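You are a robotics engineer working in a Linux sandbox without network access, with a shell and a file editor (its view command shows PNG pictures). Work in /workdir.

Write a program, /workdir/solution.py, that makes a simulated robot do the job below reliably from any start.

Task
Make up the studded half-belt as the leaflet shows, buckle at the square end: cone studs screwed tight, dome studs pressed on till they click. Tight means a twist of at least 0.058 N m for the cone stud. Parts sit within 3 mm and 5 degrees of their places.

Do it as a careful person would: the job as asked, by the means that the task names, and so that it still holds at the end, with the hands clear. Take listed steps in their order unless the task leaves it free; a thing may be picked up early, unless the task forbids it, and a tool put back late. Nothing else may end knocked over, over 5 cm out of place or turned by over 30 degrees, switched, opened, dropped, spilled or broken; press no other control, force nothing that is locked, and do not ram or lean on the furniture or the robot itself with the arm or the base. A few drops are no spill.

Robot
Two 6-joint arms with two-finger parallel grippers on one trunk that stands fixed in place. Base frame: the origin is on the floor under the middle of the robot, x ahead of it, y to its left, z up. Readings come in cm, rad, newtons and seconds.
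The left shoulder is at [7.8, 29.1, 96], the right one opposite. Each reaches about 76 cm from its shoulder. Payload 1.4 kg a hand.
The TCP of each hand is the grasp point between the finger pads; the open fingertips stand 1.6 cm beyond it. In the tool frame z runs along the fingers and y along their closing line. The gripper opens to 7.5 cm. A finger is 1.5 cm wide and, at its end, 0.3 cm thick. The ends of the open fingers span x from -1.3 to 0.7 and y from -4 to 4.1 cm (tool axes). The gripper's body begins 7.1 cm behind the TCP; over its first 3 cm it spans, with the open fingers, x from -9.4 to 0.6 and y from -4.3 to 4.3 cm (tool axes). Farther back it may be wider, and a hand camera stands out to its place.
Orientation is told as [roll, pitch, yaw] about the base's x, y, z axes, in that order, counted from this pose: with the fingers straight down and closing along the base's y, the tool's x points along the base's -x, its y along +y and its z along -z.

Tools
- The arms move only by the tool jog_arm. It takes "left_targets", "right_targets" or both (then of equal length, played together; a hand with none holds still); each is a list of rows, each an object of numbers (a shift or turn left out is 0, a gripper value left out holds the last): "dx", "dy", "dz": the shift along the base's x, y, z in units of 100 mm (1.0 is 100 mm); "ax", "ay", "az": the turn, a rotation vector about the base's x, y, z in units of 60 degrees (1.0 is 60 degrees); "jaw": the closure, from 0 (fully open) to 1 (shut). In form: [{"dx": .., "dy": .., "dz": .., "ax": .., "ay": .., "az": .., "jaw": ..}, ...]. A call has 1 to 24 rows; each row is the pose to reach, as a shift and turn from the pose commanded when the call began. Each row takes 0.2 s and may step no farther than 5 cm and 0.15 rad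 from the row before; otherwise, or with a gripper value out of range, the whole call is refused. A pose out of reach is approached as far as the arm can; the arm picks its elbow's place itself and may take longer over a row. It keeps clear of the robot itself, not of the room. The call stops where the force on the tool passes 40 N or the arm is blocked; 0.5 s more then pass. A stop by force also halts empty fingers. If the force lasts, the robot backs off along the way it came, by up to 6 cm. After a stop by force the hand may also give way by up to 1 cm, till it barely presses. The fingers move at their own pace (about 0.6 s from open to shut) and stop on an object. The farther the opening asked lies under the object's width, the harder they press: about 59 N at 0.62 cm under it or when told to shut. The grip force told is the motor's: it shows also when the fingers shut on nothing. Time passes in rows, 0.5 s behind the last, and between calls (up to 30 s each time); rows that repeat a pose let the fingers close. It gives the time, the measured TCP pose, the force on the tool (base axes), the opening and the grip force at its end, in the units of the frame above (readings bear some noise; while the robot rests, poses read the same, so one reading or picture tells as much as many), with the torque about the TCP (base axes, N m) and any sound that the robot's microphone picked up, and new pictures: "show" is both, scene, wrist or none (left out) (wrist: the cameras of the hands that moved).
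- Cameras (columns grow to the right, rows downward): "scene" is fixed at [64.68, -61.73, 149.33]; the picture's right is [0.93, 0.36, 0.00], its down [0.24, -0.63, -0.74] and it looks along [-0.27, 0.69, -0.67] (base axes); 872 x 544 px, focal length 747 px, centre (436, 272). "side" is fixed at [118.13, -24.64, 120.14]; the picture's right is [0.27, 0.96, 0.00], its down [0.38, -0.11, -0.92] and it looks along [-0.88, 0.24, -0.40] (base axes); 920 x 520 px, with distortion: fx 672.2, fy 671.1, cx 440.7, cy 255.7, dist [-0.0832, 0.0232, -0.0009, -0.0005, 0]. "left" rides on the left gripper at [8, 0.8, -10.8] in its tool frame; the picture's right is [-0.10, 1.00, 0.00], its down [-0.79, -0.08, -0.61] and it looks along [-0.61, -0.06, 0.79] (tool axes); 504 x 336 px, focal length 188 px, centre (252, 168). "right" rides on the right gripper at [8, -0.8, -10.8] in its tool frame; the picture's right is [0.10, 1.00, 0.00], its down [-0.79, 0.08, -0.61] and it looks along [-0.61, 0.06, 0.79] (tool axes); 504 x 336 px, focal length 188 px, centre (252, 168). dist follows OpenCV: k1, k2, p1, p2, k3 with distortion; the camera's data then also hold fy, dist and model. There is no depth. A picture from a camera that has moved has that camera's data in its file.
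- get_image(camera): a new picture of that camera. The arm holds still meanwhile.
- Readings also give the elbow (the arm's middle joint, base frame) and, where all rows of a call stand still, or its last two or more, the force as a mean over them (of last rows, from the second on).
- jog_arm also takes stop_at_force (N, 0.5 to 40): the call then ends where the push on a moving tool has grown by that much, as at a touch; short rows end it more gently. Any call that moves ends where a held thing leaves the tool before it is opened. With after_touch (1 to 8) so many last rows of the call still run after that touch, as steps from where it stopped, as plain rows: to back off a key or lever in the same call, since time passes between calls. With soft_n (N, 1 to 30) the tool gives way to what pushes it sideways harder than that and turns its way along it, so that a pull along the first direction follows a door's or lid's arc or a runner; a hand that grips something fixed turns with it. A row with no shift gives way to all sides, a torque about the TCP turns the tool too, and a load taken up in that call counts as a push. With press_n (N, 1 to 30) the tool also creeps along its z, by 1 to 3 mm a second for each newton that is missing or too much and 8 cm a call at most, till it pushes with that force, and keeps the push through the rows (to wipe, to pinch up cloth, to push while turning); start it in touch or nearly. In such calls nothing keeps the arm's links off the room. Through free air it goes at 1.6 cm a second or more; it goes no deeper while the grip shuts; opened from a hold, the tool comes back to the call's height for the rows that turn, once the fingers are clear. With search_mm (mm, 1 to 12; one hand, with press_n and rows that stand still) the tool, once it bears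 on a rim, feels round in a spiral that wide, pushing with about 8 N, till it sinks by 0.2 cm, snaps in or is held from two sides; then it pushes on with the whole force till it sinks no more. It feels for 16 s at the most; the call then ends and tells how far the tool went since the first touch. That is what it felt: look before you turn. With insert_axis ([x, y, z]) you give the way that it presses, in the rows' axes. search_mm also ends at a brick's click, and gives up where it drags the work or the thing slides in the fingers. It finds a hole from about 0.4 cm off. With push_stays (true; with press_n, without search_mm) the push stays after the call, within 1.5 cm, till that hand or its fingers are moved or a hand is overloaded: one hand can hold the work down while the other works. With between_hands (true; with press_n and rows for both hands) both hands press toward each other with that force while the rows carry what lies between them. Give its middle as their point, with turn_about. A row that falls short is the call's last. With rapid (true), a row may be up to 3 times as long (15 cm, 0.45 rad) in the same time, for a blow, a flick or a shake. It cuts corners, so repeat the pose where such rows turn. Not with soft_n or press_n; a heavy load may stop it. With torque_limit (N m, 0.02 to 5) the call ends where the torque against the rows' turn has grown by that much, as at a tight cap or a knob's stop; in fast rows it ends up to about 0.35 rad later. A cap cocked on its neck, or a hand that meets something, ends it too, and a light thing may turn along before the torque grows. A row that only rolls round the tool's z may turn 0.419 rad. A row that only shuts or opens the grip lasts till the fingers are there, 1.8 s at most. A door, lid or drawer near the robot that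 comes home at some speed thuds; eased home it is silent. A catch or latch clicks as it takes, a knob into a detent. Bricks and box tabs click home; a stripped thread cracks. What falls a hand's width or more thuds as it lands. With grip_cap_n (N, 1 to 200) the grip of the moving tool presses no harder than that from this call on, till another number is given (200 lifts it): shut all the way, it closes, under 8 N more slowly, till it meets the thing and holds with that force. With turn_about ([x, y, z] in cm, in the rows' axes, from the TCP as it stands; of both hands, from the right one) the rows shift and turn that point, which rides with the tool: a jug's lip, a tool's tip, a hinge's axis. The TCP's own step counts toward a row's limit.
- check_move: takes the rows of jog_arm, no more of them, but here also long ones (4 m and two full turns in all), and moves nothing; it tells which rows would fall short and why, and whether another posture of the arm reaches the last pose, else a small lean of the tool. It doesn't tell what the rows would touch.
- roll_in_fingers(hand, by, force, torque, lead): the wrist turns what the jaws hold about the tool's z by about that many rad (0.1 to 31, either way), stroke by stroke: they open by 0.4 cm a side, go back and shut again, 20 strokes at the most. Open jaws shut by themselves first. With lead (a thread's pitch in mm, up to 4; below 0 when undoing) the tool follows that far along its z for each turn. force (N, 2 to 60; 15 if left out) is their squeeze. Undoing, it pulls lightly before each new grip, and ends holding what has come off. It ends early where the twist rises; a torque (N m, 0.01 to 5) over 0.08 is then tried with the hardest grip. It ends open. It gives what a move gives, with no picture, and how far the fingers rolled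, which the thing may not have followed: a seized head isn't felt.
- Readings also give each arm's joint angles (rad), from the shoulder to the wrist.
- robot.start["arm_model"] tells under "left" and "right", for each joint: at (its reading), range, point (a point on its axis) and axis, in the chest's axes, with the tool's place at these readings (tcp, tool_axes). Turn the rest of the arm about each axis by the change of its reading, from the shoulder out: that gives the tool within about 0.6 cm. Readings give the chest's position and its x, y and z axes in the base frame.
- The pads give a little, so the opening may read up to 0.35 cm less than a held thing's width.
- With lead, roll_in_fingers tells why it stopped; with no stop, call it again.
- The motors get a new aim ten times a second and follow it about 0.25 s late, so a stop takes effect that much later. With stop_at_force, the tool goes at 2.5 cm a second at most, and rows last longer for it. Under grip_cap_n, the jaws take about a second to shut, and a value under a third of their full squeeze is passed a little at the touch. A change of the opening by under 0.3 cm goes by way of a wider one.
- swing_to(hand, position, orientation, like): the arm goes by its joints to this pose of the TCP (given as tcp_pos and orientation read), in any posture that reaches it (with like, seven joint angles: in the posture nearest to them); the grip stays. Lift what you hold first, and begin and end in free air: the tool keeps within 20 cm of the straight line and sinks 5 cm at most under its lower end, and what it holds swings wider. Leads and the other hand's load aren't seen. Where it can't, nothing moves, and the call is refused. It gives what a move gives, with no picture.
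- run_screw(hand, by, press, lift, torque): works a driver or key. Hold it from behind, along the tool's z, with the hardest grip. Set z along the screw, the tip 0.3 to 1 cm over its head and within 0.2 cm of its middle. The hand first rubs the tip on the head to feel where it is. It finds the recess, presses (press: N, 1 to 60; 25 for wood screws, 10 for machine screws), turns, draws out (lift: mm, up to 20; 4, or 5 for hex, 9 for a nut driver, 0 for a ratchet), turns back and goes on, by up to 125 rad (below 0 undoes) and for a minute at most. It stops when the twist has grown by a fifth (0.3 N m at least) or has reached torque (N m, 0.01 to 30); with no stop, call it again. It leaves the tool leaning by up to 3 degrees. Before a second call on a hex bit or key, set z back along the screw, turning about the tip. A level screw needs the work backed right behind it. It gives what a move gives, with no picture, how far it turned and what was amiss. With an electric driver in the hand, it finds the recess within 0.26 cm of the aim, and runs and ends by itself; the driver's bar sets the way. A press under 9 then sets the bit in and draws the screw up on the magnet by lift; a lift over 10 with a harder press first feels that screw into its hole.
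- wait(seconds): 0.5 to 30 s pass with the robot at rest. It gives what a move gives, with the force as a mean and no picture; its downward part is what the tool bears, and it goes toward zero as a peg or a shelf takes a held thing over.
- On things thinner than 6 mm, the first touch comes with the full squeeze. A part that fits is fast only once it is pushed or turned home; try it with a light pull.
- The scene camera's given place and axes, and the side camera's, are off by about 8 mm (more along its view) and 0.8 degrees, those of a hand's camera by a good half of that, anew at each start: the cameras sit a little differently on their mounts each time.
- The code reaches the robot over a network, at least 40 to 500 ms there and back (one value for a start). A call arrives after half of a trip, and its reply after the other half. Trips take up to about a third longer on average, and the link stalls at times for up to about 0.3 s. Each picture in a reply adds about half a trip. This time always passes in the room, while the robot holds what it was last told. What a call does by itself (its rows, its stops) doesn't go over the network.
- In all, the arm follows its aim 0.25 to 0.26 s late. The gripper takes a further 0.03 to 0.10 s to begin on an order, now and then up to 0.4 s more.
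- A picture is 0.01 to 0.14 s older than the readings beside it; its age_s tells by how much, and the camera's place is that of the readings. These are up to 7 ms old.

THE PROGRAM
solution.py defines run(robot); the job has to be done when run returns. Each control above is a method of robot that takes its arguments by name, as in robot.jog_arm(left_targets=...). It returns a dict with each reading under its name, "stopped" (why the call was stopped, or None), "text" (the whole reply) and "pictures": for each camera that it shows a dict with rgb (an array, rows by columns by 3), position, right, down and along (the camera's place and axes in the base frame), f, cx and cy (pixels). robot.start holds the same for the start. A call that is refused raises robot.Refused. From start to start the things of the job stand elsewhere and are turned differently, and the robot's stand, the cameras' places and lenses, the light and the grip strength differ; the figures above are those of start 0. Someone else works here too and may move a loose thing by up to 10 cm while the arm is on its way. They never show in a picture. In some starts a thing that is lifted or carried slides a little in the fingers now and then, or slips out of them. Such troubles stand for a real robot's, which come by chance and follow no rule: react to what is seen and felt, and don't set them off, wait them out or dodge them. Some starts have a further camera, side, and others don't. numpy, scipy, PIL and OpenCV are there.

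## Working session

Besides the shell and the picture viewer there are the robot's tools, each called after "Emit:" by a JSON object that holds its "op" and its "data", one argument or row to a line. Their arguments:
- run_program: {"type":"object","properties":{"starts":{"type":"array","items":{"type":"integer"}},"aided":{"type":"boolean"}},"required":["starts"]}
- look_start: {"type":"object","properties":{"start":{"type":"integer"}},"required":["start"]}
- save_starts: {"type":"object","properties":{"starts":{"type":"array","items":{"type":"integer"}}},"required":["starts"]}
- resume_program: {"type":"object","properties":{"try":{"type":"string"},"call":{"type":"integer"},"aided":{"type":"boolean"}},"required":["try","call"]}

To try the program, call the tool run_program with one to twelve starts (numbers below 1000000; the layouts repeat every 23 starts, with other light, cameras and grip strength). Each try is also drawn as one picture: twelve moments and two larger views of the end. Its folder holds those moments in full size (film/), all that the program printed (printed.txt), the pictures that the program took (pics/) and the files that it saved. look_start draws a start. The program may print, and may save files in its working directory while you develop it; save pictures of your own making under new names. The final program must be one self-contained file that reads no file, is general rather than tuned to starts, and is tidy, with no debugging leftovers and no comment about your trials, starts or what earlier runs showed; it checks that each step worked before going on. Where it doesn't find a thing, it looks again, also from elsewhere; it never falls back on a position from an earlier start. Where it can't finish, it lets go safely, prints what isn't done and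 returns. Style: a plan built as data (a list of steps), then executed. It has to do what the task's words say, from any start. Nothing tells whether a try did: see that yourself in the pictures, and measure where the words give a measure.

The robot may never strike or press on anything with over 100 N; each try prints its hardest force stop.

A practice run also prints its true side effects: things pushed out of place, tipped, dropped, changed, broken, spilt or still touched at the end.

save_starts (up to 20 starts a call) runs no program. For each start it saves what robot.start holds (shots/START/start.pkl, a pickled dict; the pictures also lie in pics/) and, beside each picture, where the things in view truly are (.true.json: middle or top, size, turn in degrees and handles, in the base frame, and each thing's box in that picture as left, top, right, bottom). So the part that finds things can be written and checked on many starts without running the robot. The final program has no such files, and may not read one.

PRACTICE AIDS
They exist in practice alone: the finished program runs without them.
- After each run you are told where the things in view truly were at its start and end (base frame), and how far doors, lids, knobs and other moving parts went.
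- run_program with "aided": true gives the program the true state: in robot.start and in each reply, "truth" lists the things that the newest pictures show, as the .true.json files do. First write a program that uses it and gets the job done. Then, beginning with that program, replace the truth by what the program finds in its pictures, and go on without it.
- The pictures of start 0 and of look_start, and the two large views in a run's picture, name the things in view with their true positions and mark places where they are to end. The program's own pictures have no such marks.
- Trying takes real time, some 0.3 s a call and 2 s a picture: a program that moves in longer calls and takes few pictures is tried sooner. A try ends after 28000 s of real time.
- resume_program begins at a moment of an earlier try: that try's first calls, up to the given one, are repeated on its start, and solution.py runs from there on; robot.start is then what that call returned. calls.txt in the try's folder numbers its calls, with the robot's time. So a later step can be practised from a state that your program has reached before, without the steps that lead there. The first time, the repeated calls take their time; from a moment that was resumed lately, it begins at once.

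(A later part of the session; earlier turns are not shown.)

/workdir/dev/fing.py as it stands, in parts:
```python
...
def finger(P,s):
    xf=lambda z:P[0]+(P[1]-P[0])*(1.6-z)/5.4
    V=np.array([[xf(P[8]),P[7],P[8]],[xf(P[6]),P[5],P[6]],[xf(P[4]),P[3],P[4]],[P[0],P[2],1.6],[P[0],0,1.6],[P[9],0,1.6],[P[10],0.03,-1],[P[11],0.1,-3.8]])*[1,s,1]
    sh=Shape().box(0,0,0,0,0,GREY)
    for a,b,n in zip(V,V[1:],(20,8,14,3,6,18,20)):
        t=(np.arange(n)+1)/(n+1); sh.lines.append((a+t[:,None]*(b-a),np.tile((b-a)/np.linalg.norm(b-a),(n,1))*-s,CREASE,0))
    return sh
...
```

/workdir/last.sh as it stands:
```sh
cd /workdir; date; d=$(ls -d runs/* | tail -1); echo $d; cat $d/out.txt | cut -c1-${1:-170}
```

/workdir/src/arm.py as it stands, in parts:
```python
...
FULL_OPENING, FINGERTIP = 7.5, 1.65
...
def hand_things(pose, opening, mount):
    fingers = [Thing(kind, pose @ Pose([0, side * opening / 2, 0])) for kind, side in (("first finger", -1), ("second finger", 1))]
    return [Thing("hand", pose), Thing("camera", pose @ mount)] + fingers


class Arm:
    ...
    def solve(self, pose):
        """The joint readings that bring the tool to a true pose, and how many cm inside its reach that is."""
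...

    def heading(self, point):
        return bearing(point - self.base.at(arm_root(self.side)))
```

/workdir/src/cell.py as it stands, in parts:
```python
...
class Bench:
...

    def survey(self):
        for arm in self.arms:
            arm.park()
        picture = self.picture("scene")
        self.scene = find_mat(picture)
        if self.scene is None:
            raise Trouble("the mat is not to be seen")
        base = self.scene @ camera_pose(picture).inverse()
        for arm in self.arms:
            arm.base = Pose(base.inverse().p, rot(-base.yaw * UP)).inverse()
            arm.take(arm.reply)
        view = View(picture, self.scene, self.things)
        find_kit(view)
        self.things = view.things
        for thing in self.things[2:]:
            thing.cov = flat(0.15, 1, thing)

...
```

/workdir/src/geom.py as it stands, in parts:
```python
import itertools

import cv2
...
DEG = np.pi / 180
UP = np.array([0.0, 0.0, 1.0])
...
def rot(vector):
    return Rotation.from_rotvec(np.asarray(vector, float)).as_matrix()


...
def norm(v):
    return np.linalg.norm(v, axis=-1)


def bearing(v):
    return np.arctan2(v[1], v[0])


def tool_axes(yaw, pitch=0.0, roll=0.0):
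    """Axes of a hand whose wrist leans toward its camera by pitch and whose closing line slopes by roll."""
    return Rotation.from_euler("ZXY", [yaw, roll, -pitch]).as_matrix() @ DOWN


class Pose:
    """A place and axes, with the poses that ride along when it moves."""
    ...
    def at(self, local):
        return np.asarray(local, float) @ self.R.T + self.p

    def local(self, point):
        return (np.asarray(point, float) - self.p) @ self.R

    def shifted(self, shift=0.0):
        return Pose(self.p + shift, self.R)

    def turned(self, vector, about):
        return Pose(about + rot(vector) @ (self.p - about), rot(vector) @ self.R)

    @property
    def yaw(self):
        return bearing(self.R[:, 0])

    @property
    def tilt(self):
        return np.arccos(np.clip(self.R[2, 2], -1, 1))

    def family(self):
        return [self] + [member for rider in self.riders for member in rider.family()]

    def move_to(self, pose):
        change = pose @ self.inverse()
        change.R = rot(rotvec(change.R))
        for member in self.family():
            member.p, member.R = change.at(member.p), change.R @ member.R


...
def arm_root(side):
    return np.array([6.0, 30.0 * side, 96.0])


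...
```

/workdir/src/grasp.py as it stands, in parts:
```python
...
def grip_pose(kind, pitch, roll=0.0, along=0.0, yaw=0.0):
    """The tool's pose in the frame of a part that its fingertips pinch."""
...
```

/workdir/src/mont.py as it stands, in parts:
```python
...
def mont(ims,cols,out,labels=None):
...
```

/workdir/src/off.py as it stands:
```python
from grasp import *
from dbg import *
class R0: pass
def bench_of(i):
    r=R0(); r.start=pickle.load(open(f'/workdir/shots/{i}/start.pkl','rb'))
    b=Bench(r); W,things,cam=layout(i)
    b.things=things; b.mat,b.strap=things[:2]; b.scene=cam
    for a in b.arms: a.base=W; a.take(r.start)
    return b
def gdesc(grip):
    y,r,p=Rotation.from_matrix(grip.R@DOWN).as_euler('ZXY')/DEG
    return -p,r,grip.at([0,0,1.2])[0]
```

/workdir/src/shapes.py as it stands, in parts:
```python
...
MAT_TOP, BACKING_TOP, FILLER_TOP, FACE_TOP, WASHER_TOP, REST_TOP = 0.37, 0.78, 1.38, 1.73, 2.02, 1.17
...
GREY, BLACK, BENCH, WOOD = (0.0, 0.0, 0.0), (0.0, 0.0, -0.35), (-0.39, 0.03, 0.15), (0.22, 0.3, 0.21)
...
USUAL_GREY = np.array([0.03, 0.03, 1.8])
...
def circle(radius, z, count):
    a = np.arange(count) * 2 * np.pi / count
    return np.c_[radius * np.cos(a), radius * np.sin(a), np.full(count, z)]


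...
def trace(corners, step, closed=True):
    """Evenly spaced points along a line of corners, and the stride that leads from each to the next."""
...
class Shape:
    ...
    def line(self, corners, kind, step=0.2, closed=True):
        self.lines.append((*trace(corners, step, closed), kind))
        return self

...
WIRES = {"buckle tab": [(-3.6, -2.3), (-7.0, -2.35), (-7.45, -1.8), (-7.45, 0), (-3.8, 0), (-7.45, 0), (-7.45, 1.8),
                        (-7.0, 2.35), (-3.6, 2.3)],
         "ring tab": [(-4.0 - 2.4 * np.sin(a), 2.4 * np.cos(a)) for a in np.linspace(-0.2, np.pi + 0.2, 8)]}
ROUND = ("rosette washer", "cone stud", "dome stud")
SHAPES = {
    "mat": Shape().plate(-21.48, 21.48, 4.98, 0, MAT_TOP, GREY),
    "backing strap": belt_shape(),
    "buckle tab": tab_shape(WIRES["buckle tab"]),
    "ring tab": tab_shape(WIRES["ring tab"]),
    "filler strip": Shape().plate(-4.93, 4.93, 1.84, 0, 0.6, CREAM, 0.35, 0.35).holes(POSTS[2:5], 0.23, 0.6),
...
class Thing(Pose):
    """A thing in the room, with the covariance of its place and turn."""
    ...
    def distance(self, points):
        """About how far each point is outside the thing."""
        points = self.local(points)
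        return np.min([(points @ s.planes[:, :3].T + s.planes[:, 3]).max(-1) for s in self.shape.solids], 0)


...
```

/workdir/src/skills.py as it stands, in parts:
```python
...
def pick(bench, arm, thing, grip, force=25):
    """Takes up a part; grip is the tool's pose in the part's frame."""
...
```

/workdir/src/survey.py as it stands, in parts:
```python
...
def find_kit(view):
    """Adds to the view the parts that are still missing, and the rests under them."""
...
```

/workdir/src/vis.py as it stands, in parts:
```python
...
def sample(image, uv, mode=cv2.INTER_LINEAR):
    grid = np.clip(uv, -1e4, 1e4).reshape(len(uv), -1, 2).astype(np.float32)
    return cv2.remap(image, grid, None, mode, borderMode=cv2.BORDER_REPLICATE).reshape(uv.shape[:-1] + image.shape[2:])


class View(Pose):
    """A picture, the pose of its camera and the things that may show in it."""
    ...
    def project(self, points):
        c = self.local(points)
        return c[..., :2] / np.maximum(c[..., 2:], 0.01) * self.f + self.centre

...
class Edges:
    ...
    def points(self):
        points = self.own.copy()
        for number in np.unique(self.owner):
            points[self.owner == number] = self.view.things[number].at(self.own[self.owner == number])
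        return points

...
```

```bash
/workdir/last.sh 420 | sed 's/(left hand).*//'
```

```text
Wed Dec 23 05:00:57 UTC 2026
runs/017_start0
  look#224 l [ 0.    0.02 -0.01] 0.2 
  look#231 l [-0.01 -0.07 -0.06] 0.1 
picked #233 F[ 0.1 -0.7 -1.9] T[-0.04 -0.07 -0.03] w1.44 g23.2
  look#234 l [-0.03  0.05  0.05] 0.1 held [ 0.04 -0.   -0.07] [-0.   -0.11 -0.  ] m=1.00 [true-est [ 0.05 -0.03 -0.03] foot 3.9 tilt 0 yaw -157.0]
    off [-0.04  0.01  1.4 ]
  look#245 l [0.01 0.06 0.01] 0.1 held [ 0.04 -0.   -0.07] [-0.02 -0.16  0.  ] m=1.00 [true-est [ 0.1   0.01 -0.05] foot 2.5 tilt 0 yaw -157.0]
    off [-0.17 -0.1   0.03]
  look#248 l [-0.    0.02  0.01] 0.1 held [-0.01 -0.   -0.01] [-0.02  0.01  0.  ] m=0.92 [true-est [ 0.13 -0.01 -0.08] foot 2.5 tilt 0 yaw -157.0]
    off [ 0.01 -0.    0.06]
checkpoint 248 hover
[-0.01  0.03  0.66] #249 F[-7.9  3.2 -0.1] T[-0.05 -0.04 -0.01] w1.44 g23.1
[-0.05 -0.07  0.48] #250 F[-4.2  2.3  0.6] T[-0.03  0.   -0.03] w1.44 g23.0
[-0.1  -0.05  0.35] #251 F[ 1.3 -0.8  1.1] T[0.06 0.05 0.  ] w1.44 g23.0
   #252 heard: snap
[-0.08  0.02  0.19] #252 F[ 4.8 -2.2  3.4] T[0.06 0.05 0.  ] w1.44 g22.9
[-0.04 -0.11  0.13] #254 F[ 3.8 -1.2  7. ] T[-0.01 -0.07 -0.01] w1.41 g59.1
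[-0.06 -0.11  0.08] #255 F[0.4 0.6 9.2] T[-0.03 -0.03 -0.06] w1.41 g59.3
[-0.11 -0.05  0.01] #256 F[-6.3  3.9 10.4] T[-0.07 -0.14  0.01] w1.41 g59.2
[-0.1  -0.04 -0.01] #257 F[-7.   3.4 12.5] T[-0.11 -0.15  0.01] w1.41 g59.0
[-0.1   0.02 -0.01] #258 F[-0.2  0.5 14.6] T[ 0.01 -0.06  0.04] w1.41 g58.9
[-0.09 -0.04 -0.1 ] #259 F[-4.6  2.9 18. ] T[-0.04 -0.03  0.02] w1.41 g59.2
[-0.09 -0.05 -0.14] #260 F[-6.9  3.8 20.2] T[-0.07 -0.16 -0.02] w1.41 g59.2
[-0.07 -0.04 -0.18] #261 F[-6.6  3.4 24.4] T[-0.12 -0.28 -0.01] w1.41 g59.0
[-0.06 -0.05 -0.22] #262 F[-3.5  1.3 26.6] T[0.03 0.02 0.  ] w1.41 g58.6
[-0.09 -0.02 -0.28] #263 F[-5.9  2.6 29.3] T[-0.04 -0.15 -0.03] w1.41 g58.7
['stopped', 'text', 't', 'left_tcp_pos', 'left_orientation', 'left_wrist_force', 'left_torque', 'left_grip_width', 'left_grasp_force', 'left_joint angles', 'left_elbow', 'right_tcp_pos', 'right_orientation', 'right_wrist_force', 'right_torque', 'right_grip_width', 'right_grasp_force', 'right_joint angles', 'right_elbow', "left joints allow a turn about the tool's z of", 'chest position', 'chest axes', 'truth', 'pictu
  look#264 l [0.1  0.01 0.42] 0.5 held [-0.01  0.01  0.  ] [ 0.07  0.05 -0.02] m=1.00 [true-est [ 0.1  -0.02 -0.07] foot 1.8 tilt 0 yaw -157.0]
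[-0.   -0.02  0.14] {'name': 'dome stud', 'centre': [49.4, 9.2, 76.4], 'size': [1.6, 1.6, 1.2], 'yaw': -157.0, 'tilt': 0, 'foot_top_z': [75.8, 77.0]}
checkpoint 264 on post
  look#266 l [-0.04 -0.02 -0.16] 0.1 
placed 0.91 [true-est [ 0.08 -0.05  0.07] foot 1.8 tilt 0 yaw -157.0]
  look#267 l [-0.06  0.02 -0.05] 0.2 
  look#272 l [-0.05 -0.03 -0.02] 0.1  filler strip:0.2
picked #274 F[ 0.2 -0.8 -2.7] T[-0.04 -0.03 -0.02] w1.44 g22.2
  look#275 l [0.   0.01 0.01] 0.1 held [-0.09 -0.01  0.  ] [ 0.01  0.28 -0.01] m=0.94 [true-est [ 0.06 -0.06  0.04] foot 3.8 tilt 1 yaw 88.0]
    off [ 0.17 -0.07  1.24]
  look#279 l [ 0.01 -0.02 -0.  ] 0.1 held [ 0. -0. -0.] [ 0.08 -0.07 -0.05] m=0.88 [true-est [ 0.02 -0.03  0.04] foot 2.4 tilt 0 yaw 88.0]
    off [-0.   -0.03 -0.06]
checkpoint 279 hover
[-0.01  0.01  0.64] #280 F[ 0.3 -0.1  1.7] T[-0.01  0.01 -0.01] w1.44 g22.7
[-0.04 -0.06  0.32] #281 F[-5.   1.4  1.9] T[-0.03  0.02 -0.05] w1.44 g22.3
[-0.   -0.    0.14] #282 F[-4.5  2.5  3.6] T[-0.01  0.04 -0.01] w1.44 g22.6
   #283 heard: snap
[-0.02 -0.04  0.04] #283 F[-1.3  1.1  3.4] T[ 0.08  0.07 -0.06] w1.44 g22.8
[-0.   -0.03 -0.  ] #285 F[-0.5  0.2  8.8] T[ 0.07  0.04 -0.03] w1.41 g59.0
[-0.03  0.03 -0.06] #286 F[-6.2  3.2 11.1] T[ 0.06  0.05 -0.03] w1.41 g59.0
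[-0.02  0.02 -0.15] #287 F[-10.2   5.3  16.3] T[-0.02 -0.02 -0.03] w1.41 g59.2
[ 0.01 -0.04 -0.19] #288 F[-11.5   5.4  18.1] T[ 0.05 -0.03  0.02] w1.41 g59.1
[ 0.02 -0.02 -0.22] #289 F[-7.7  2.5 20.6] T[0.05 0.   0.03] w1.41 g59.0
[ 0.04 -0.01 -0.3 ] #290 F[-13.2   7.3  24.8] T[-0.05 -0.09 -0.01] w1.41 g58.8
[ 0.06  0.1  -0.3 ] #291 F[-10.4   3.8  26.3] T[ 0.1  -0.02  0.08] w1.41 g58.3
[ 0.07  0.07 -0.4 ] #292 F[-14.8   6.9  29.7] T[ 0.03 -0.11  0.03] w1.41 g59.2
['stopped', 'text', 't', 'left_tcp_pos', 'left_orientation', 'left_wrist_force', 'left_torque', 'left_grip_width', 'left_grasp_force', 'left_joint angles', 'left_elbow', 'right_tcp_pos', 'right_orientation', 'right_wrist_force', 'right_torque', 'right_grip_width', 'right_grasp_force', 'right_joint angles', 'right_elbow', "left joints allow a turn about the tool's z of", 'chest position', 'chest axes', 'truth', 'pictu
  look#293 l [ 0.12 -0.03  0.43] 0.5 held [-0.03 -0.   -0.01] [ 0.01 -0.02  0.  ] m=0.94 [true-est [ 0.01 -0.03  0.01] foot 1.8 tilt 0 yaw 87.0] cone stud:0.1
[ 0.21 -0.02  0.06] {'name': 'dome stud', 'centre': [52.0, 6.7, 76.4], 'size': [1.6, 1.6, 1.2], 'yaw': 87.0, 'tilt': 0, 'foot_top_z': [75.8, 77.0]}
checkpoint 293 on post
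  look#295 l [-0.09  0.14 -0.15] 0.2 
placed 1.0 [true-est [-0.08 -0.06  0.07] foot 1.8 tilt 0 yaw 87.0]
```

```bash
cd /workdir/src
cat > t5.py <<'EOF'
from off import *
ims=[]
for i in map(int,sys.argv[1:]):
    b=bench_of(i); im=np.full((330,520,3),255,np.uint8); px=lambda p:(np.asarray(p)[...,:2]*[8,-8]+[260,165]).astype(np.int32)
    for t in b.things:
        for s in t.shape.solids: cv2.polylines(im,[cv2.convexHull(px(t.at(s.corners)))],True,(0,0,0) if 'rest' not in t.kind else (0,140,200),1)
    f=[t for t in b.things if t.kind=='filler strip'][0]
    for a,c in zip(b.arms,((255,0,0),(0,0,255))):
        r=a.base.at(arm_root(a.side)); cv2.line(im,tuple(px(r).tolist()),tuple(px(f.p).tolist()),c,1); cv2.circle(im,tuple(px(r).tolist()),68*8,c,1)
    ims.append(im)
mont(ims,3,'../tmp/m.png',sys.argv[1:])
EOF
python t5.py 1 3 5 6 13 17 18 21 7
```

```text
(no output)
```

View /workdir/tmp/m.png

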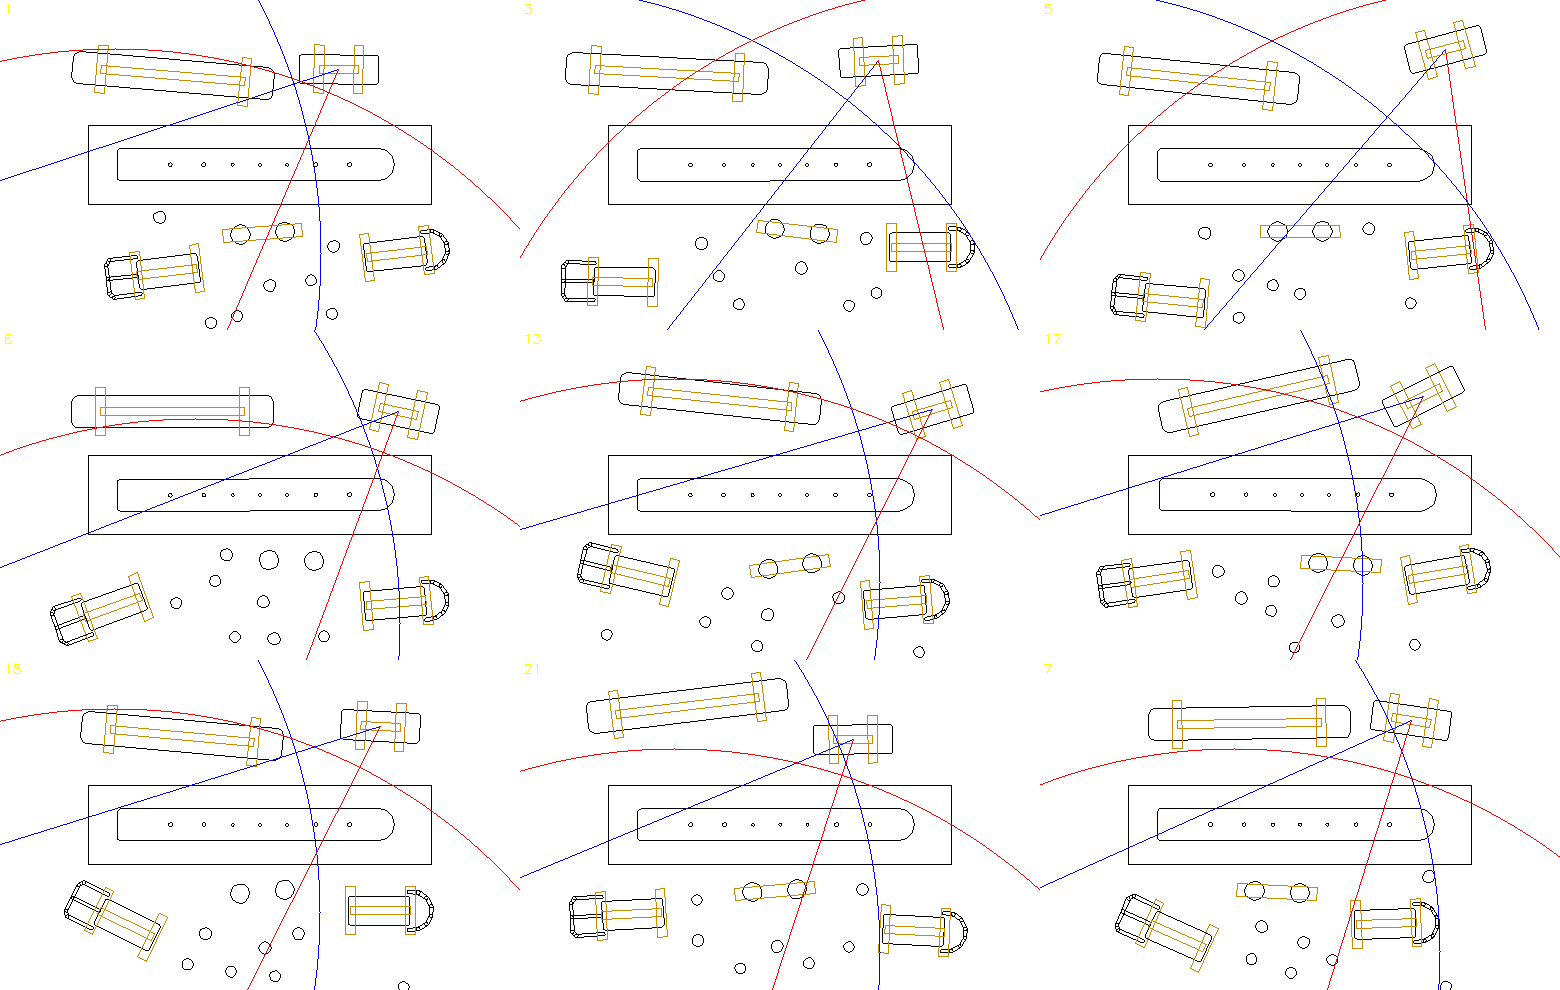

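```bash
cd /workdir/src; cat > t6.py <<'EOF'
from off import *
for i in (0,1,2,3,6,8,16,21,22):
    b=bench_of(i); s=f'{i:2d} '
    for x in (-11.2,-7,7,11.2):
        s+='|'
        for arm in b.arms:
            c=np.array([x,0,2.0]); best=[]
            for pitch in (14,26,38,44,50):
                g=grip_pose('cone stud',pitch*DEG)
                best.append(10*sum(arm.solve(Pose(c,rot((arm.heading(c)+a*DEG)*UP))@g)[1]>1.0 for a in range(-140,141,10)))
            s+=f' {arm.name[0]}{norm((c-arm.base.at(arm_root(arm.side)))[:2]):.0f}:'+','.join(str(v//10) for v in best)
    print(s)
EOF
python t6.py
```

```text
 0 | l38:23,21,19,19,17 r59:0,3,11,11,13| l42:23,21,19,19,19 r59:0,5,11,13,13| l55:0,13,15,15,15 r59:0,1,11,11,13| l59:0,5,11,13,13 r60:0,0,9,11,11
 1 | l51:23,21,19,17,17 r54:5,15,15,15,15| l55:0,13,15,15,15 r55:0,13,15,15,15| l68:0,0,0,0,3 r59:0,3,11,11,13| l73:0,0,0,0,0 r61:0,0,9,11,11
 2 | l46:23,21,19,19,19 r54:9,15,15,15,15| l50:23,21,19,19,17 r54:7,15,15,15,15| l63:0,0,5,7,9 r57:0,9,13,13,13| l68:0,0,0,0,5 r59:0,5,11,13,13
 3 | l51:23,19,19,17,17 r59:0,3,11,11,13| l53:15,17,17,17,17 r56:0,11,13,13,15| l61:0,0,9,11,11 r49:23,21,19,19,19| l64:0,0,3,7,9 r48:23,21,19,19,19
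 6 | l42:23,21,19,19,19 r59:0,5,11,13,13| l46:23,21,19,19,19 r58:0,5,11,13,13| l60:0,0,11,11,13 r60:0,0,9,11,11| l64:0,0,3,7,9 r62:0,0,7,9,11
 8 | l36:23,21,19,19,17 r54:0,15,15,15,15| l40:23,21,19,19,17 r54:9,15,15,15,15| l54:7,15,15,15,15 r54:0,15,15,15,15| l58:0,7,13,13,13 r55:0,13,15,15,15
16 | l49:23,21,19,19,19 r52:19,17,17,17,17| l51:23,19,17,17,17 r50:23,21,19,19,17| l61:0,0,9,11,11 r43:23,21,19,19,19| l64:0,0,3,7,9 r42:23,21,19,19,19
21 | l47:23,21,19,19,19 r58:0,5,11,13,13| l51:23,19,17,17,17 r59:0,5,11,13,13| l65:0,0,0,7,9 r62:0,0,7,9,11| l69:0,0,0,0,3 r63:0,0,5,9,9
22 | l40:23,21,19,19,17 r64:0,0,3,7,9| l44:23,21,19,19,19 r64:0,0,5,7,9| l57:0,11,13,13,15 r64:0,0,3,7,9| l60:0,0,9,11,11 r65:0,0,0,5,7
```

```bash
cd /workdir/src && cat > grasp.py <<'EOF'
from cell import *

# ---------------------------------------------------------------- choosing a hand and a grip

# Of each part: its width, the height where it is pinched, how much lower the fingertips may reach, and where along it
PINCH = {"buckle tab": (3.62, 0.3, (0.55, 0.23), (-1.2,)), "ring tab": (3.62, 0.3, (0.55, 0.23), (-0.7,)),
         "filler strip": (3.68, 0.3, (0.55, 0.23), (0.0, -0.8, -4.1)), "face strap": (4.0, 0.25, (0.6, 0.2), (0.0, -1.5)),
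         "rosette washer": (2.55, 0.2, (0.45, 0.15), (0.0,)), "cone stud": (1.37, 0.7, (0.55,), (0.0,)),
         "dome stud": (1.53, 0.6, (0.45,), (0.0,))}
PAD_OUTLINE = trace([(0.7, 0, -1.3), (0.66, 0, FINGERTIP), (-0.49, 0, FINGERTIP), (-2.8, 0, -1.3)], 0.02)[0]
JAW_ROOM = 1.5
Carry = namedtuple("Carry", "cost arm grip start end")


class Grip(Pose):
    """The tool's pose in the frame of a part that lies between its fingertips, depth cm from their leading corner."""

    def __init__(self, point, width, depth, pitch, roll=0, yaw=0, cost=0.0):
        pad = PAD_OUTLINE @ tool_axes(0, pitch * DEG).T
        tip = pad[pad[:, 2] < pad[:, 2].min() + depth]
        pinch = np.array([(tip[:, 0].min() + tip[:, 0].max()) / 2, 0, tip[:, 2].max()]) @ tool_axes(0, pitch * DEG)
        axes = tool_axes(yaw * DEG, pitch * DEG, roll * DEG)
        super().__init__(point - axes @ pinch, axes)
        self.point, self.width, self.cost = np.array(point, float), width, cost + ((pitch - 10) / 25) ** 2


class Scoop(Grip):
    """The farthest reaching way to take the filler: the hand lies on its side, one finger under the part's edge."""

    def __init__(self, pitch, roll, yaw, along):
        self.inward = rot(yaw * DEG * UP)[:, 1] * np.sign(roll)
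        self.span, self.slope = np.ptp(SHAPES["filler strip"].solids[0].corners @ self.inward), (90 - abs(roll)) * DEG
        middle = (0.6 + JAW_ROOM) / 2 * (np.sin(self.slope) * self.inward + np.cos(self.slope) * UP)
        point = middle - self.span / 2 * self.inward + along * np.cross(UP, self.inward)
        super().__init__(point, 0.6, 1.2, pitch, roll, yaw, 20 * self.slope ** 2 + 0.2 * self.span)

    def raised(self, angle):
        """The part's pose when its near edge is raised by an angle."""
        return Pose().turned(angle * np.cross(UP, self.inward), self.span / 2 * self.inward)


@functools.cache
def grips(kind, scoops=False):
    """The ways to hold a part, the best first."""
    width, height, depths, places = PINCH[kind]
    ways = itertools.product(depths, range(-30, 55, 4), [0] if kind in ROUND else range(-24, 25, 6),
                             (0, 180) if kind in WIRES else (0,), places)
    found = [Grip([along, 0, height], width, depth, pitch, roll, yaw,
                  (roll / 9) ** 2 + (roll != 0) + abs(along - places[0]) + 8 * (depths[0] - depth))
             for depth, pitch, roll, yaw, along in ways]
    if scoops and kind == "filler strip":
        found += [Scoop(*way) for way in itertools.product(range(-20, 41, 10), (-60, -54, 54, 60), (0, 90), (-0.4, 0, 0.4))]
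    return sorted(found, key=lambda grip: grip.cost)


def strain(arm, pose):
    """What it costs an arm to work at a pose; endless where it cannot."""
    q, spare = arm.solve(pose)
    return np.inf if spare < 0.4 else 2 * max(0, 2.5 - spare) ** 2 + 0.2 * q[5] ** 2 + 0.2 * (q[4] - np.pi / 2) ** 2


class Site:
    """A place where a part is taken or left."""

    def __init__(self, bench, thing, pose):
        count = 24 if thing.kind in ROUND else 1 if thing.kind in WIRES else 2
        self.poses = [pose @ Pose(R=rot(2 * np.pi * i / count * UP)) for i in range(count)]
        self.near = [other for other in bench.things if other is not thing and other.distance(pose.p) < 20]
        self.skin, self.known = np.vstack([other.at(other.shape.skin()) for other in self.near + [bench.mat]]), {}

    def gap(self, parts):
        corners = np.vstack([part.corners for part in parts])
        skin = self.skin[((self.skin > corners.min(0) - 1.2) & (self.skin < corners.max(0) + 1.2)).all(1)]
        return min([part.distance(skin).min() for part in parts if len(skin)] + [corners[:, 2].min()]
                   + [thing.distance(corners).min() for thing in self.near])

    def crowding(self, arm, pose, width):
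        """What it costs that the hand comes close to the bench or to things."""
        hand, camera, *fingers = hand_things(pose, width, arm.mount) + hand_things(pose, width + JAW_ROOM, arm.mount)[2:]
        if (body := self.gap([hand, camera])) < 0.3 or self.gap(fingers) < 0.01:
            return np.inf
        beside = self.gap([Thing(finger.kind, finger.shifted(0.4 * UP)) for finger in fingers])
        return 8 * max(0, 1 - body / 1.2) ** 2 + 8 * max(0, 1 - beside / 0.45) ** 2

    def stance(self, arm, grip):
        """The cost and the one among the part's alike poses at which an arm best holds it here with a grip."""
        if (arm, grip) not in self.known:
            lift = (REST_TOP - self.poses[0].p[2]) * UP * isinstance(grip, Scoop)
            tools, best = [pose.shifted(lift) @ grip for pose in self.poses], (np.inf, None)
            for cost, i in sorted((strain(arm, tool), i) for i, tool in enumerate(tools)):
                if cost < best[0] and (cost := cost + self.crowding(arm, tools[i], grip.width)) < best[0]:
                    best = (cost, self.poses[i])
            self.known[arm, grip] = best
        return self.known[arm, grip]


def plan_carry(bench, source, target, ways, limit=np.inf):
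    """The easiest way to take a part from one site to another, if there is one that costs under a limit."""
    best = None
    for grip, arm in itertools.product(ways, bench.arms):
        if grip.cost < limit and (cost := grip.cost + source.stance(arm, grip)[0]) < limit:
            if (cost := cost + target.stance(arm, grip)[0]) < limit:
                limit, best = cost, Carry(cost, arm, grip, source.stance(arm, grip)[1], target.stance(arm, grip)[1])
    return best


def free_spots(bench, thing, near, yaws):
    """Poses at which a part would lie on the bare bench with room around it, the nearest to a point first."""
    low, high = (pick(thing.local(thing.corners), 0) for pick in (np.min, np.max))
    outline = np.stack(np.meshgrid(*(np.arange(low[i] - 1.5, high[i] + 2, 0.8) for i in (0, 1)), [0.2]), -1).reshape(-1, 3)
    grid = np.array(list(itertools.product(range(-30, 31, 2), range(-26, 21, 2), [0])))
    for point, yaw in itertools.product(grid[np.argsort(norm(grid - near))], yaws):
        spot = Pose(point, rot(yaw * UP))
        if bench.bare(spot.at(outline)) and all(other.distance(spot.at(outline)).min() > 0.2
                                                for other in bench.things if other is not thing):
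            yield spot


def plan_relay(bench, thing, source, target, limit):
    """A way to take a part to a free spot from which it is easily taken on, if both cost under a limit."""
    best, between = None, np.mean([arm.root for arm in bench.arms], 0) * 0.2
    for spot in itertools.islice(free_spots(bench, thing, between, np.arange(8) * np.pi / 4), 0, 60, 3):
        site = Site(bench, thing, spot)
        first = plan_carry(bench, source, site, grips(thing.kind, True), limit)
        onward = first and plan_carry(bench, target, site, grips(thing.kind), limit - first.cost)
        if onward:
            limit, best = first.cost + onward.cost, first
    return best


def plan_strokes(bench, arm, thing, centre):
    """Tool poses, clockwise about an upright stud, for the longest easy stroke."""
    site, best = Site(bench, thing, Pose(centre)), (0, None, None)
    yaws = arm.heading(centre) + np.arange(100, -101, -10) * DEG
    for pitch in range(14, 51, 6):
        grip = Grip([0, 0, 0.7], PINCH[thing.kind][0], 0.55, pitch)
        tools = [Pose(centre, rot(yaw * UP)) @ grip for yaw in yaws]
        easy = [strain(arm, tool) < 4 and site.crowding(arm, tool, grip.width) < 2 for tool in tools]
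        for fine, run in itertools.groupby(zip(easy, yaws), lambda pair: pair[0]):
            run = [yaw for _, yaw in run]
            if fine and len(run) - 1.5 * grip.cost > best[0]:
                best = (len(run) - 1.5 * grip.cost, grip, run)
    return best[1:]
EOF
python - <<'EOF'
s=open('geom.py').read()
s=s.replace("import itertools\n","import functools\nimport itertools\nfrom collections import namedtuple\n")
open('geom.py','w').write(s)
s=open('arm.py').read()
s=s.replace('''    def heading(self, point):
        return bearing(point - self.base.at(arm_root(self.side)))
''','''    @property
    def root(self):
        return self.base.at(arm_root(self.side))

    def heading(self, point):
        return bearing(point - self.root)
''')
open('arm.py','w').write(s)
s=open('cell.py').read()
s=s.replace('''    def survey(self):''','''    def bare(self, points):
        """Whether the scene camera shows nothing but the bench's top at some points."""
        seen = sample(self.scene.colour, self.scene.project(points))[:, :2] - USUAL_GREY[:2]
        return np.mean(norm(seen - BENCH[:2]) < 0.25) > 0.9

    def survey(self):''')
s=s.replace('''        view = View(picture, self.scene, self.things)
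        find_kit(view)
        self.things = view.things
''','''        self.scene = View(picture, self.scene, self.things)
        find_kit(self.scene)
        self.things = self.scene.things
''')
open('cell.py','w').write(s)
s=open('off.py').read()
s=s.replace("b.scene=cam","b.scene=View(r.start['pictures']['scene'],cam)")
open('off.py','w').write(s)
EOF
cat > t4.py <<'EOF'
from off import *
G={'buckle tab':Pose([-9.1,0,BACKING_TOP]),'ring tab':Pose([9.1,0,BACKING_TOP],rot(np.pi*UP)),'filler strip':Pose([0,0,BACKING_TOP]),'face strap':Pose([0,0,FILLER_TOP])}
def d(p):
    if not p: return '-'
    g=gdesc(p.grip); return f'{p.cost:.1f} {type(p.grip).__name__} {p.arm.name[0]} {g[0]:.0f} {g[1]:.0f} {g[2]:.0f} [{p.arm.solve(p.start@p.grip)[1]:.1f} {p.arm.solve(p.end@p.grip)[1]:.1f}]'
for i in map(int,sys.argv[1:]):
    b=bench_of(i)
    for k,g in G.items():
        t=[x for x in b.things if x.kind==k][0]; t0=time.time()
        s,e=Site(b,t,t),Site(b,t,(b.strap@g).shifted(.8*UP))
        p=plan_carry(b,s,e,grips(k))
        if not p or p.cost>7:
            t1=time.time(); r=plan_relay(b,t,s,e,30)
            print(i,k[:4],d(p),'| relay',d(r),r and (r.end.p[:2],round(r.end.yaw/DEG)),f'{t1-t0:.0f}s {time.time()-t1:.0f}s',flush=True)
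        t.move_to(b.strap@g)
EOF
export OPENBLAS_NUM_THREADS=1; (python t4.py $(seq 0 10) > ../tmp/a.txt & python t4.py $(seq 11 22) > ../tmp/b.txt; wait); cat ../tmp/a.txt ../tmp/b.txt; python -V
```

```text
1 fill 19.9 Grip l 50 18 -4 [1.0 11.7] | relay 11.5 Scoop r -10 -54 -1 [2.7 6.6] (array([-26., -12.]), 180) 7s 14s
2 fill 8.4 Grip l 50 0 -4 [2.2 11.4] | relay 9.6 Grip l 50 0 -4 [2.3 5.5] (array([-12., -18.]), 0) 3s 8s
3 fill 8.8 Grip r 26 -18 0 [2.2 10.0] | relay 9.5 Scoop r 10 -54 0 [6.5 5.9] (array([  2., -18.]), 135) 3s 11s
3 face 9.0 Grip l 22 18 0 [2.4 6.3] | relay - None 3s 5s
5 fill 11.6 Grip r -2 -18 0 [1.3 4.2] | relay 7.8 Scoop r -0 60 0 [6.2 4.9] (array([  8., -16.]), 90) 3s 11s
5 face 9.0 Grip l 22 18 0 [2.4 6.3] | relay - None 3s 12s
6 ring 9.1 Grip r 30 18 -1 [10.7 2.1] | relay 2.9 Grip r 18 0 -1 [3.4 2.8] (array([-30., -10.]), -90) 2s 6s
6 fill 18.3 Grip l 50 18 -4 [1.3 8.9] | relay 9.2 Scoop l 20 -60 -4 [3.2 4.5] (array([-26.,  -6.]), -45) 6s 10s
7 fill 11.4 Grip l 50 12 -4 [2.3 9.3] | relay 11.3 Scoop l 10 -54 -4 [2.8 2.6] (array([-26., -16.]), -45) 5s 10s
13 fill 22.7 Grip r 50 24 -4 [1.8 4.4] | relay 10.2 Scoop r 30 60 1 [2.1 6.5] (array([-28.,   4.]), 45) 6s 13s
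14 fill 10.6 Grip l 50 6 -4 [2.1 11.1] | relay 11.3 Scoop l 30 -54 -4 [6.9 5.2] (array([-14.,  20.]), 0) 4s 11s
15 fill 8.8 Grip l 50 0 -4 [2.3 9.9] | relay 8.4 Scoop l 0 -60 -4 [4.9 2.4] (array([-30.,  -4.]), 0) 3s 12s
17 fill 24.4 Grip r 50 24 -4 [1.3 5.8] | relay 9.3 Scoop r 20 -60 -4 [2.0 4.5] (array([-12., -18.]), 0) 5s 6s
18 fill - | relay 11.9 Scoop r 30 54 0 [1.7 8.6] (array([-28.,   6.]), 45) 5s 10s
19 fill 9.3 Grip l 46 12 -4 [2.3 9.9] | relay 9.3 Scoop l 10 -60 -4 [1.8 3.5] (array([-30., -16.]), -45) 4s 11s
20 fill 10.3 Grip l 50 0 -4 [1.9 11.4] | relay 8.6 Scoop r -0 -60 -0 [2.0 4.9] (array([-30.,  -8.]), 135) 5s 11s
21 ring 10.4 Grip r 42 18 -1 [9.8 2.0] | relay 3.5 Grip r 30 0 -1 [3.0 3.4] (array([-26.,  -2.]), -90) 2s 7s
21 fill 7.7 Grip l 50 0 -4 [2.5 12.1] | relay 9.3 Grip l 50 0 -4 [2.6 2.7] (array([-18., -18.]), 0) 2s 7s
22 fill 7.2 Grip l 46 0 -4 [1.8 9.7] | relay 9.9 Grip l 46 0 -4 [1.8 3.5] (array([-26.,   4.]), 90) 2s 7s
Python 3.13.15
```

```bash
cd /workdir/src && python - <<'EOF'
s=open('grasp.py').read()
a=s.index('# Of each part'); b=s.index('PAD_OUTLINE =')
s=s[:a]+'''# Of each part: its width, the height of its sides, how far down them the fingertips may reach, and where along it
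PINCH = {"buckle tab": (3.62, 0.6, (0.8, 0.53), (-1.2,)), "ring tab": (3.62, 0.6, (0.8, 0.53), (-0.7,)),
         "filler strip": (3.68, 0.6, (0.8, 0.53), (0.0, -0.8, -4.1)), "face strap": (4.0, 0.35, (0.65, 0.3), (0.0, -1.5)),
         "rosette washer": (2.55, 0.29, (0.55, 0.25), (0.0,)), "cone stud": (1.37, 0.75, (0.6,), (0.0,)),
         "dome stud": (1.53, 0.63, (0.48,), (0.0,))}
'''+s[b:]
s=s.replace("JAW_ROOM = 1.5\n","")
s=s.replace('''        self.point, self.width, self.cost = np.array(point, float), width, cost + ((pitch - 10) / 25) ** 2
''','''        self.point, self.width, self.opening = np.array(point, float), width, width + 1.2
        self.cost = cost + ((pitch - 10) / 25) ** 2 + max(0, pitch - 46) / 2
''')
s=s.replace("middle = (0.6 + JAW_ROOM) / 2 * (","middle = 1.1 * (")
s=s.replace('''20 * self.slope ** 2 + 0.2 * self.span)
''','''20 * self.slope ** 2 + 0.2 * self.span)
        self.opening = 2.2
''')
a=s.index('    ways = itertools.product(depths'); b=s.index('    if scoops and')
s=s[:a]+'''    slants = [(0, depth, 8 * (depths[0] - depth)) for depth in depths]
    if kind not in ROUND:
        slants += [(roll, max(depths[0], 0.33 + width / 2 * abs(roll) * DEG), 1 + (roll / 8) ** 2)
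                   for roll in (-18, -14, -11, -6, 6, 11, 14, 18)]
    ways = itertools.product(slants, range(-30, 51, 4), (0, 180) if kind in WIRES else (0,), places)
    found = [Grip([along, 0, height], width, depth, pitch, roll, yaw, cost + abs(along - places[0]))
             for (roll, depth, cost), pitch, yaw, along in ways]
'''+s[b:]
s=s.replace('''    def crowding(self, arm, pose, width):
        """What it costs that the hand comes close to the bench or to things."""
        hand, camera, *fingers = hand_things(pose, width, arm.mount) + hand_things(pose, width + JAW_ROOM, arm.mount)[2:]
''','''    def crowding(self, arm, pose, grip):
        """What it costs that the hand comes close to the bench or to things."""
        hand, camera, *fingers = hand_things(pose, grip.width, arm.mount) + hand_things(pose, grip.opening, arm.mount)[2:]
''').replace("tools[i], grip.width)","tools[i], grip)").replace("tool, grip.width)","tool, grip)")
s=s.replace('''    for point, yaw in itertools.product(grid[''','''    grid = grid[bench.arms[0].base.local(grid)[:, 0] > 30]
    for point, yaw in itertools.product(grid[''')
s=s.replace("np.arange(low[i] - 1.5, high[i] + 2, 0.8)","np.linspace(low[i] - 1.0, high[i] + 1.0, int(high[i] - low[i]) + 4)")
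open('grasp.py','w').write(s)
s=open('t4.py').read()
s=s.replace("shifted(.8*UP)","shifted(1.15*UP)")
open('t4.py','w').write(s)
EOF
export OPENBLAS_NUM_THREADS=1; (python t4.py $(seq 0 10) > ../tmp/a.txt & python t4.py $(seq 11 22) > ../tmp/b.txt; wait); cat ../tmp/a.txt ../tmp/b.txt
```

```text
1 fill 26.2 Grip l 50 18 -4 [0.8 11.7] | relay 11.1 Scoop r -10 -54 -1 [2.7 5.8] (array([-24., -12.]), 135) 4s 8s
2 fill 10.2 Grip l 50 0 -4 [2.2 11.5] | relay 10.7 Scoop l 20 -54 -4 [6.2 4.0] (array([-28.,  -4.]), -45) 2s 6s
3 fill 7.6 Grip r 26 -18 0 [2.0 9.9] | relay 9.4 Scoop r 10 -54 0 [6.5 5.9] (array([  0., -16.]), 135) 3s 13s
3 face 7.5 Grip l 38 14 0 [1.6 8.5] | relay - None 2s 3s
5 fill 11.1 Grip r -2 -18 -0 [1.1 4.2] | relay 7.0 Scoop r 10 60 -0 [5.9 5.7] (array([  6., -16.]), 90) 4s 6s
5 face 8.4 Grip l 38 14 0 [1.4 8.5] | relay - None 1s 4s
6 ring 7.8 Grip r 34 18 -1 [10.6 2.2] | relay 2.6 Grip r 22 0 -1 [4.4 2.4] (array([-26.,  -6.]), -90) 1s 4s
6 fill 24.2 Grip l 50 18 -4 [1.1 9.0] | relay 9.0 Scoop l 20 -60 -4 [3.2 4.5] (array([-26.,  -6.]), -45) 3s 6s
7 fill 11.8 Grip l 46 14 -4 [1.7 9.8] | relay 11.4 Scoop l 40 54 1 [2.3 4.9] (array([-26.,   6.]), 45) 3s 6s
13 fill - | relay 9.8 Scoop r 30 60 1 [2.1 6.6] (array([-28.,   4.]), 45) 3s 7s
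14 fill 11.3 Grip l 46 14 -4 [1.8 11.6] | relay 11.3 Scoop l 20 -54 -4 [6.3 2.2] (array([-26.,  10.]), 0) 3s 9s
15 fill 9.5 Grip l 46 11 -4 [2.1 9.9] | relay 8.2 Scoop l 0 -60 -4 [4.9 2.8] (array([-28.,  -2.]), 0) 2s 7s
17 fill - | relay 9.3 Scoop r 20 -60 -4 [2.0 4.5] (array([-12., -18.]), 0) 2s 4s
18 fill - | relay 11.9 Scoop r 30 54 0 [1.7 8.0] (array([-28.,   4.]), 45) 2s 4s
19 fill 9.9 Grip l 46 11 -4 [1.9 9.9] | relay 9.4 Scoop l 10 -60 -4 [1.8 8.6] (array([-8., 18.]), 0) 2s 6s
20 fill 11.1 Grip l 46 11 -4 [1.5 11.7] | relay 8.1 Scoop r -0 -60 -0 [2.0 7.1] (array([-28.,  -2.]), 180) 3s 7s
21 ring 9.4 Grip r 46 18 -1 [9.3 2.0] | relay 3.1 Grip r 30 0 -1 [3.0 3.0] (array([-28.,  -2.]), -90) 1s 4s
21 fill 8.1 Grip l 46 6 -4 [2.1 12.7] | relay 9.2 Scoop l 20 -60 -4 [7.2 4.6] (array([-28.,  -2.]), -45) 2s 6s
22 fill 7.2 Grip l 46 0 -4 [1.8 9.8] | relay 9.5 Grip l 46 0 -4 [1.8 3.8] (array([-26.,   6.]), 90) 2s 5s
```

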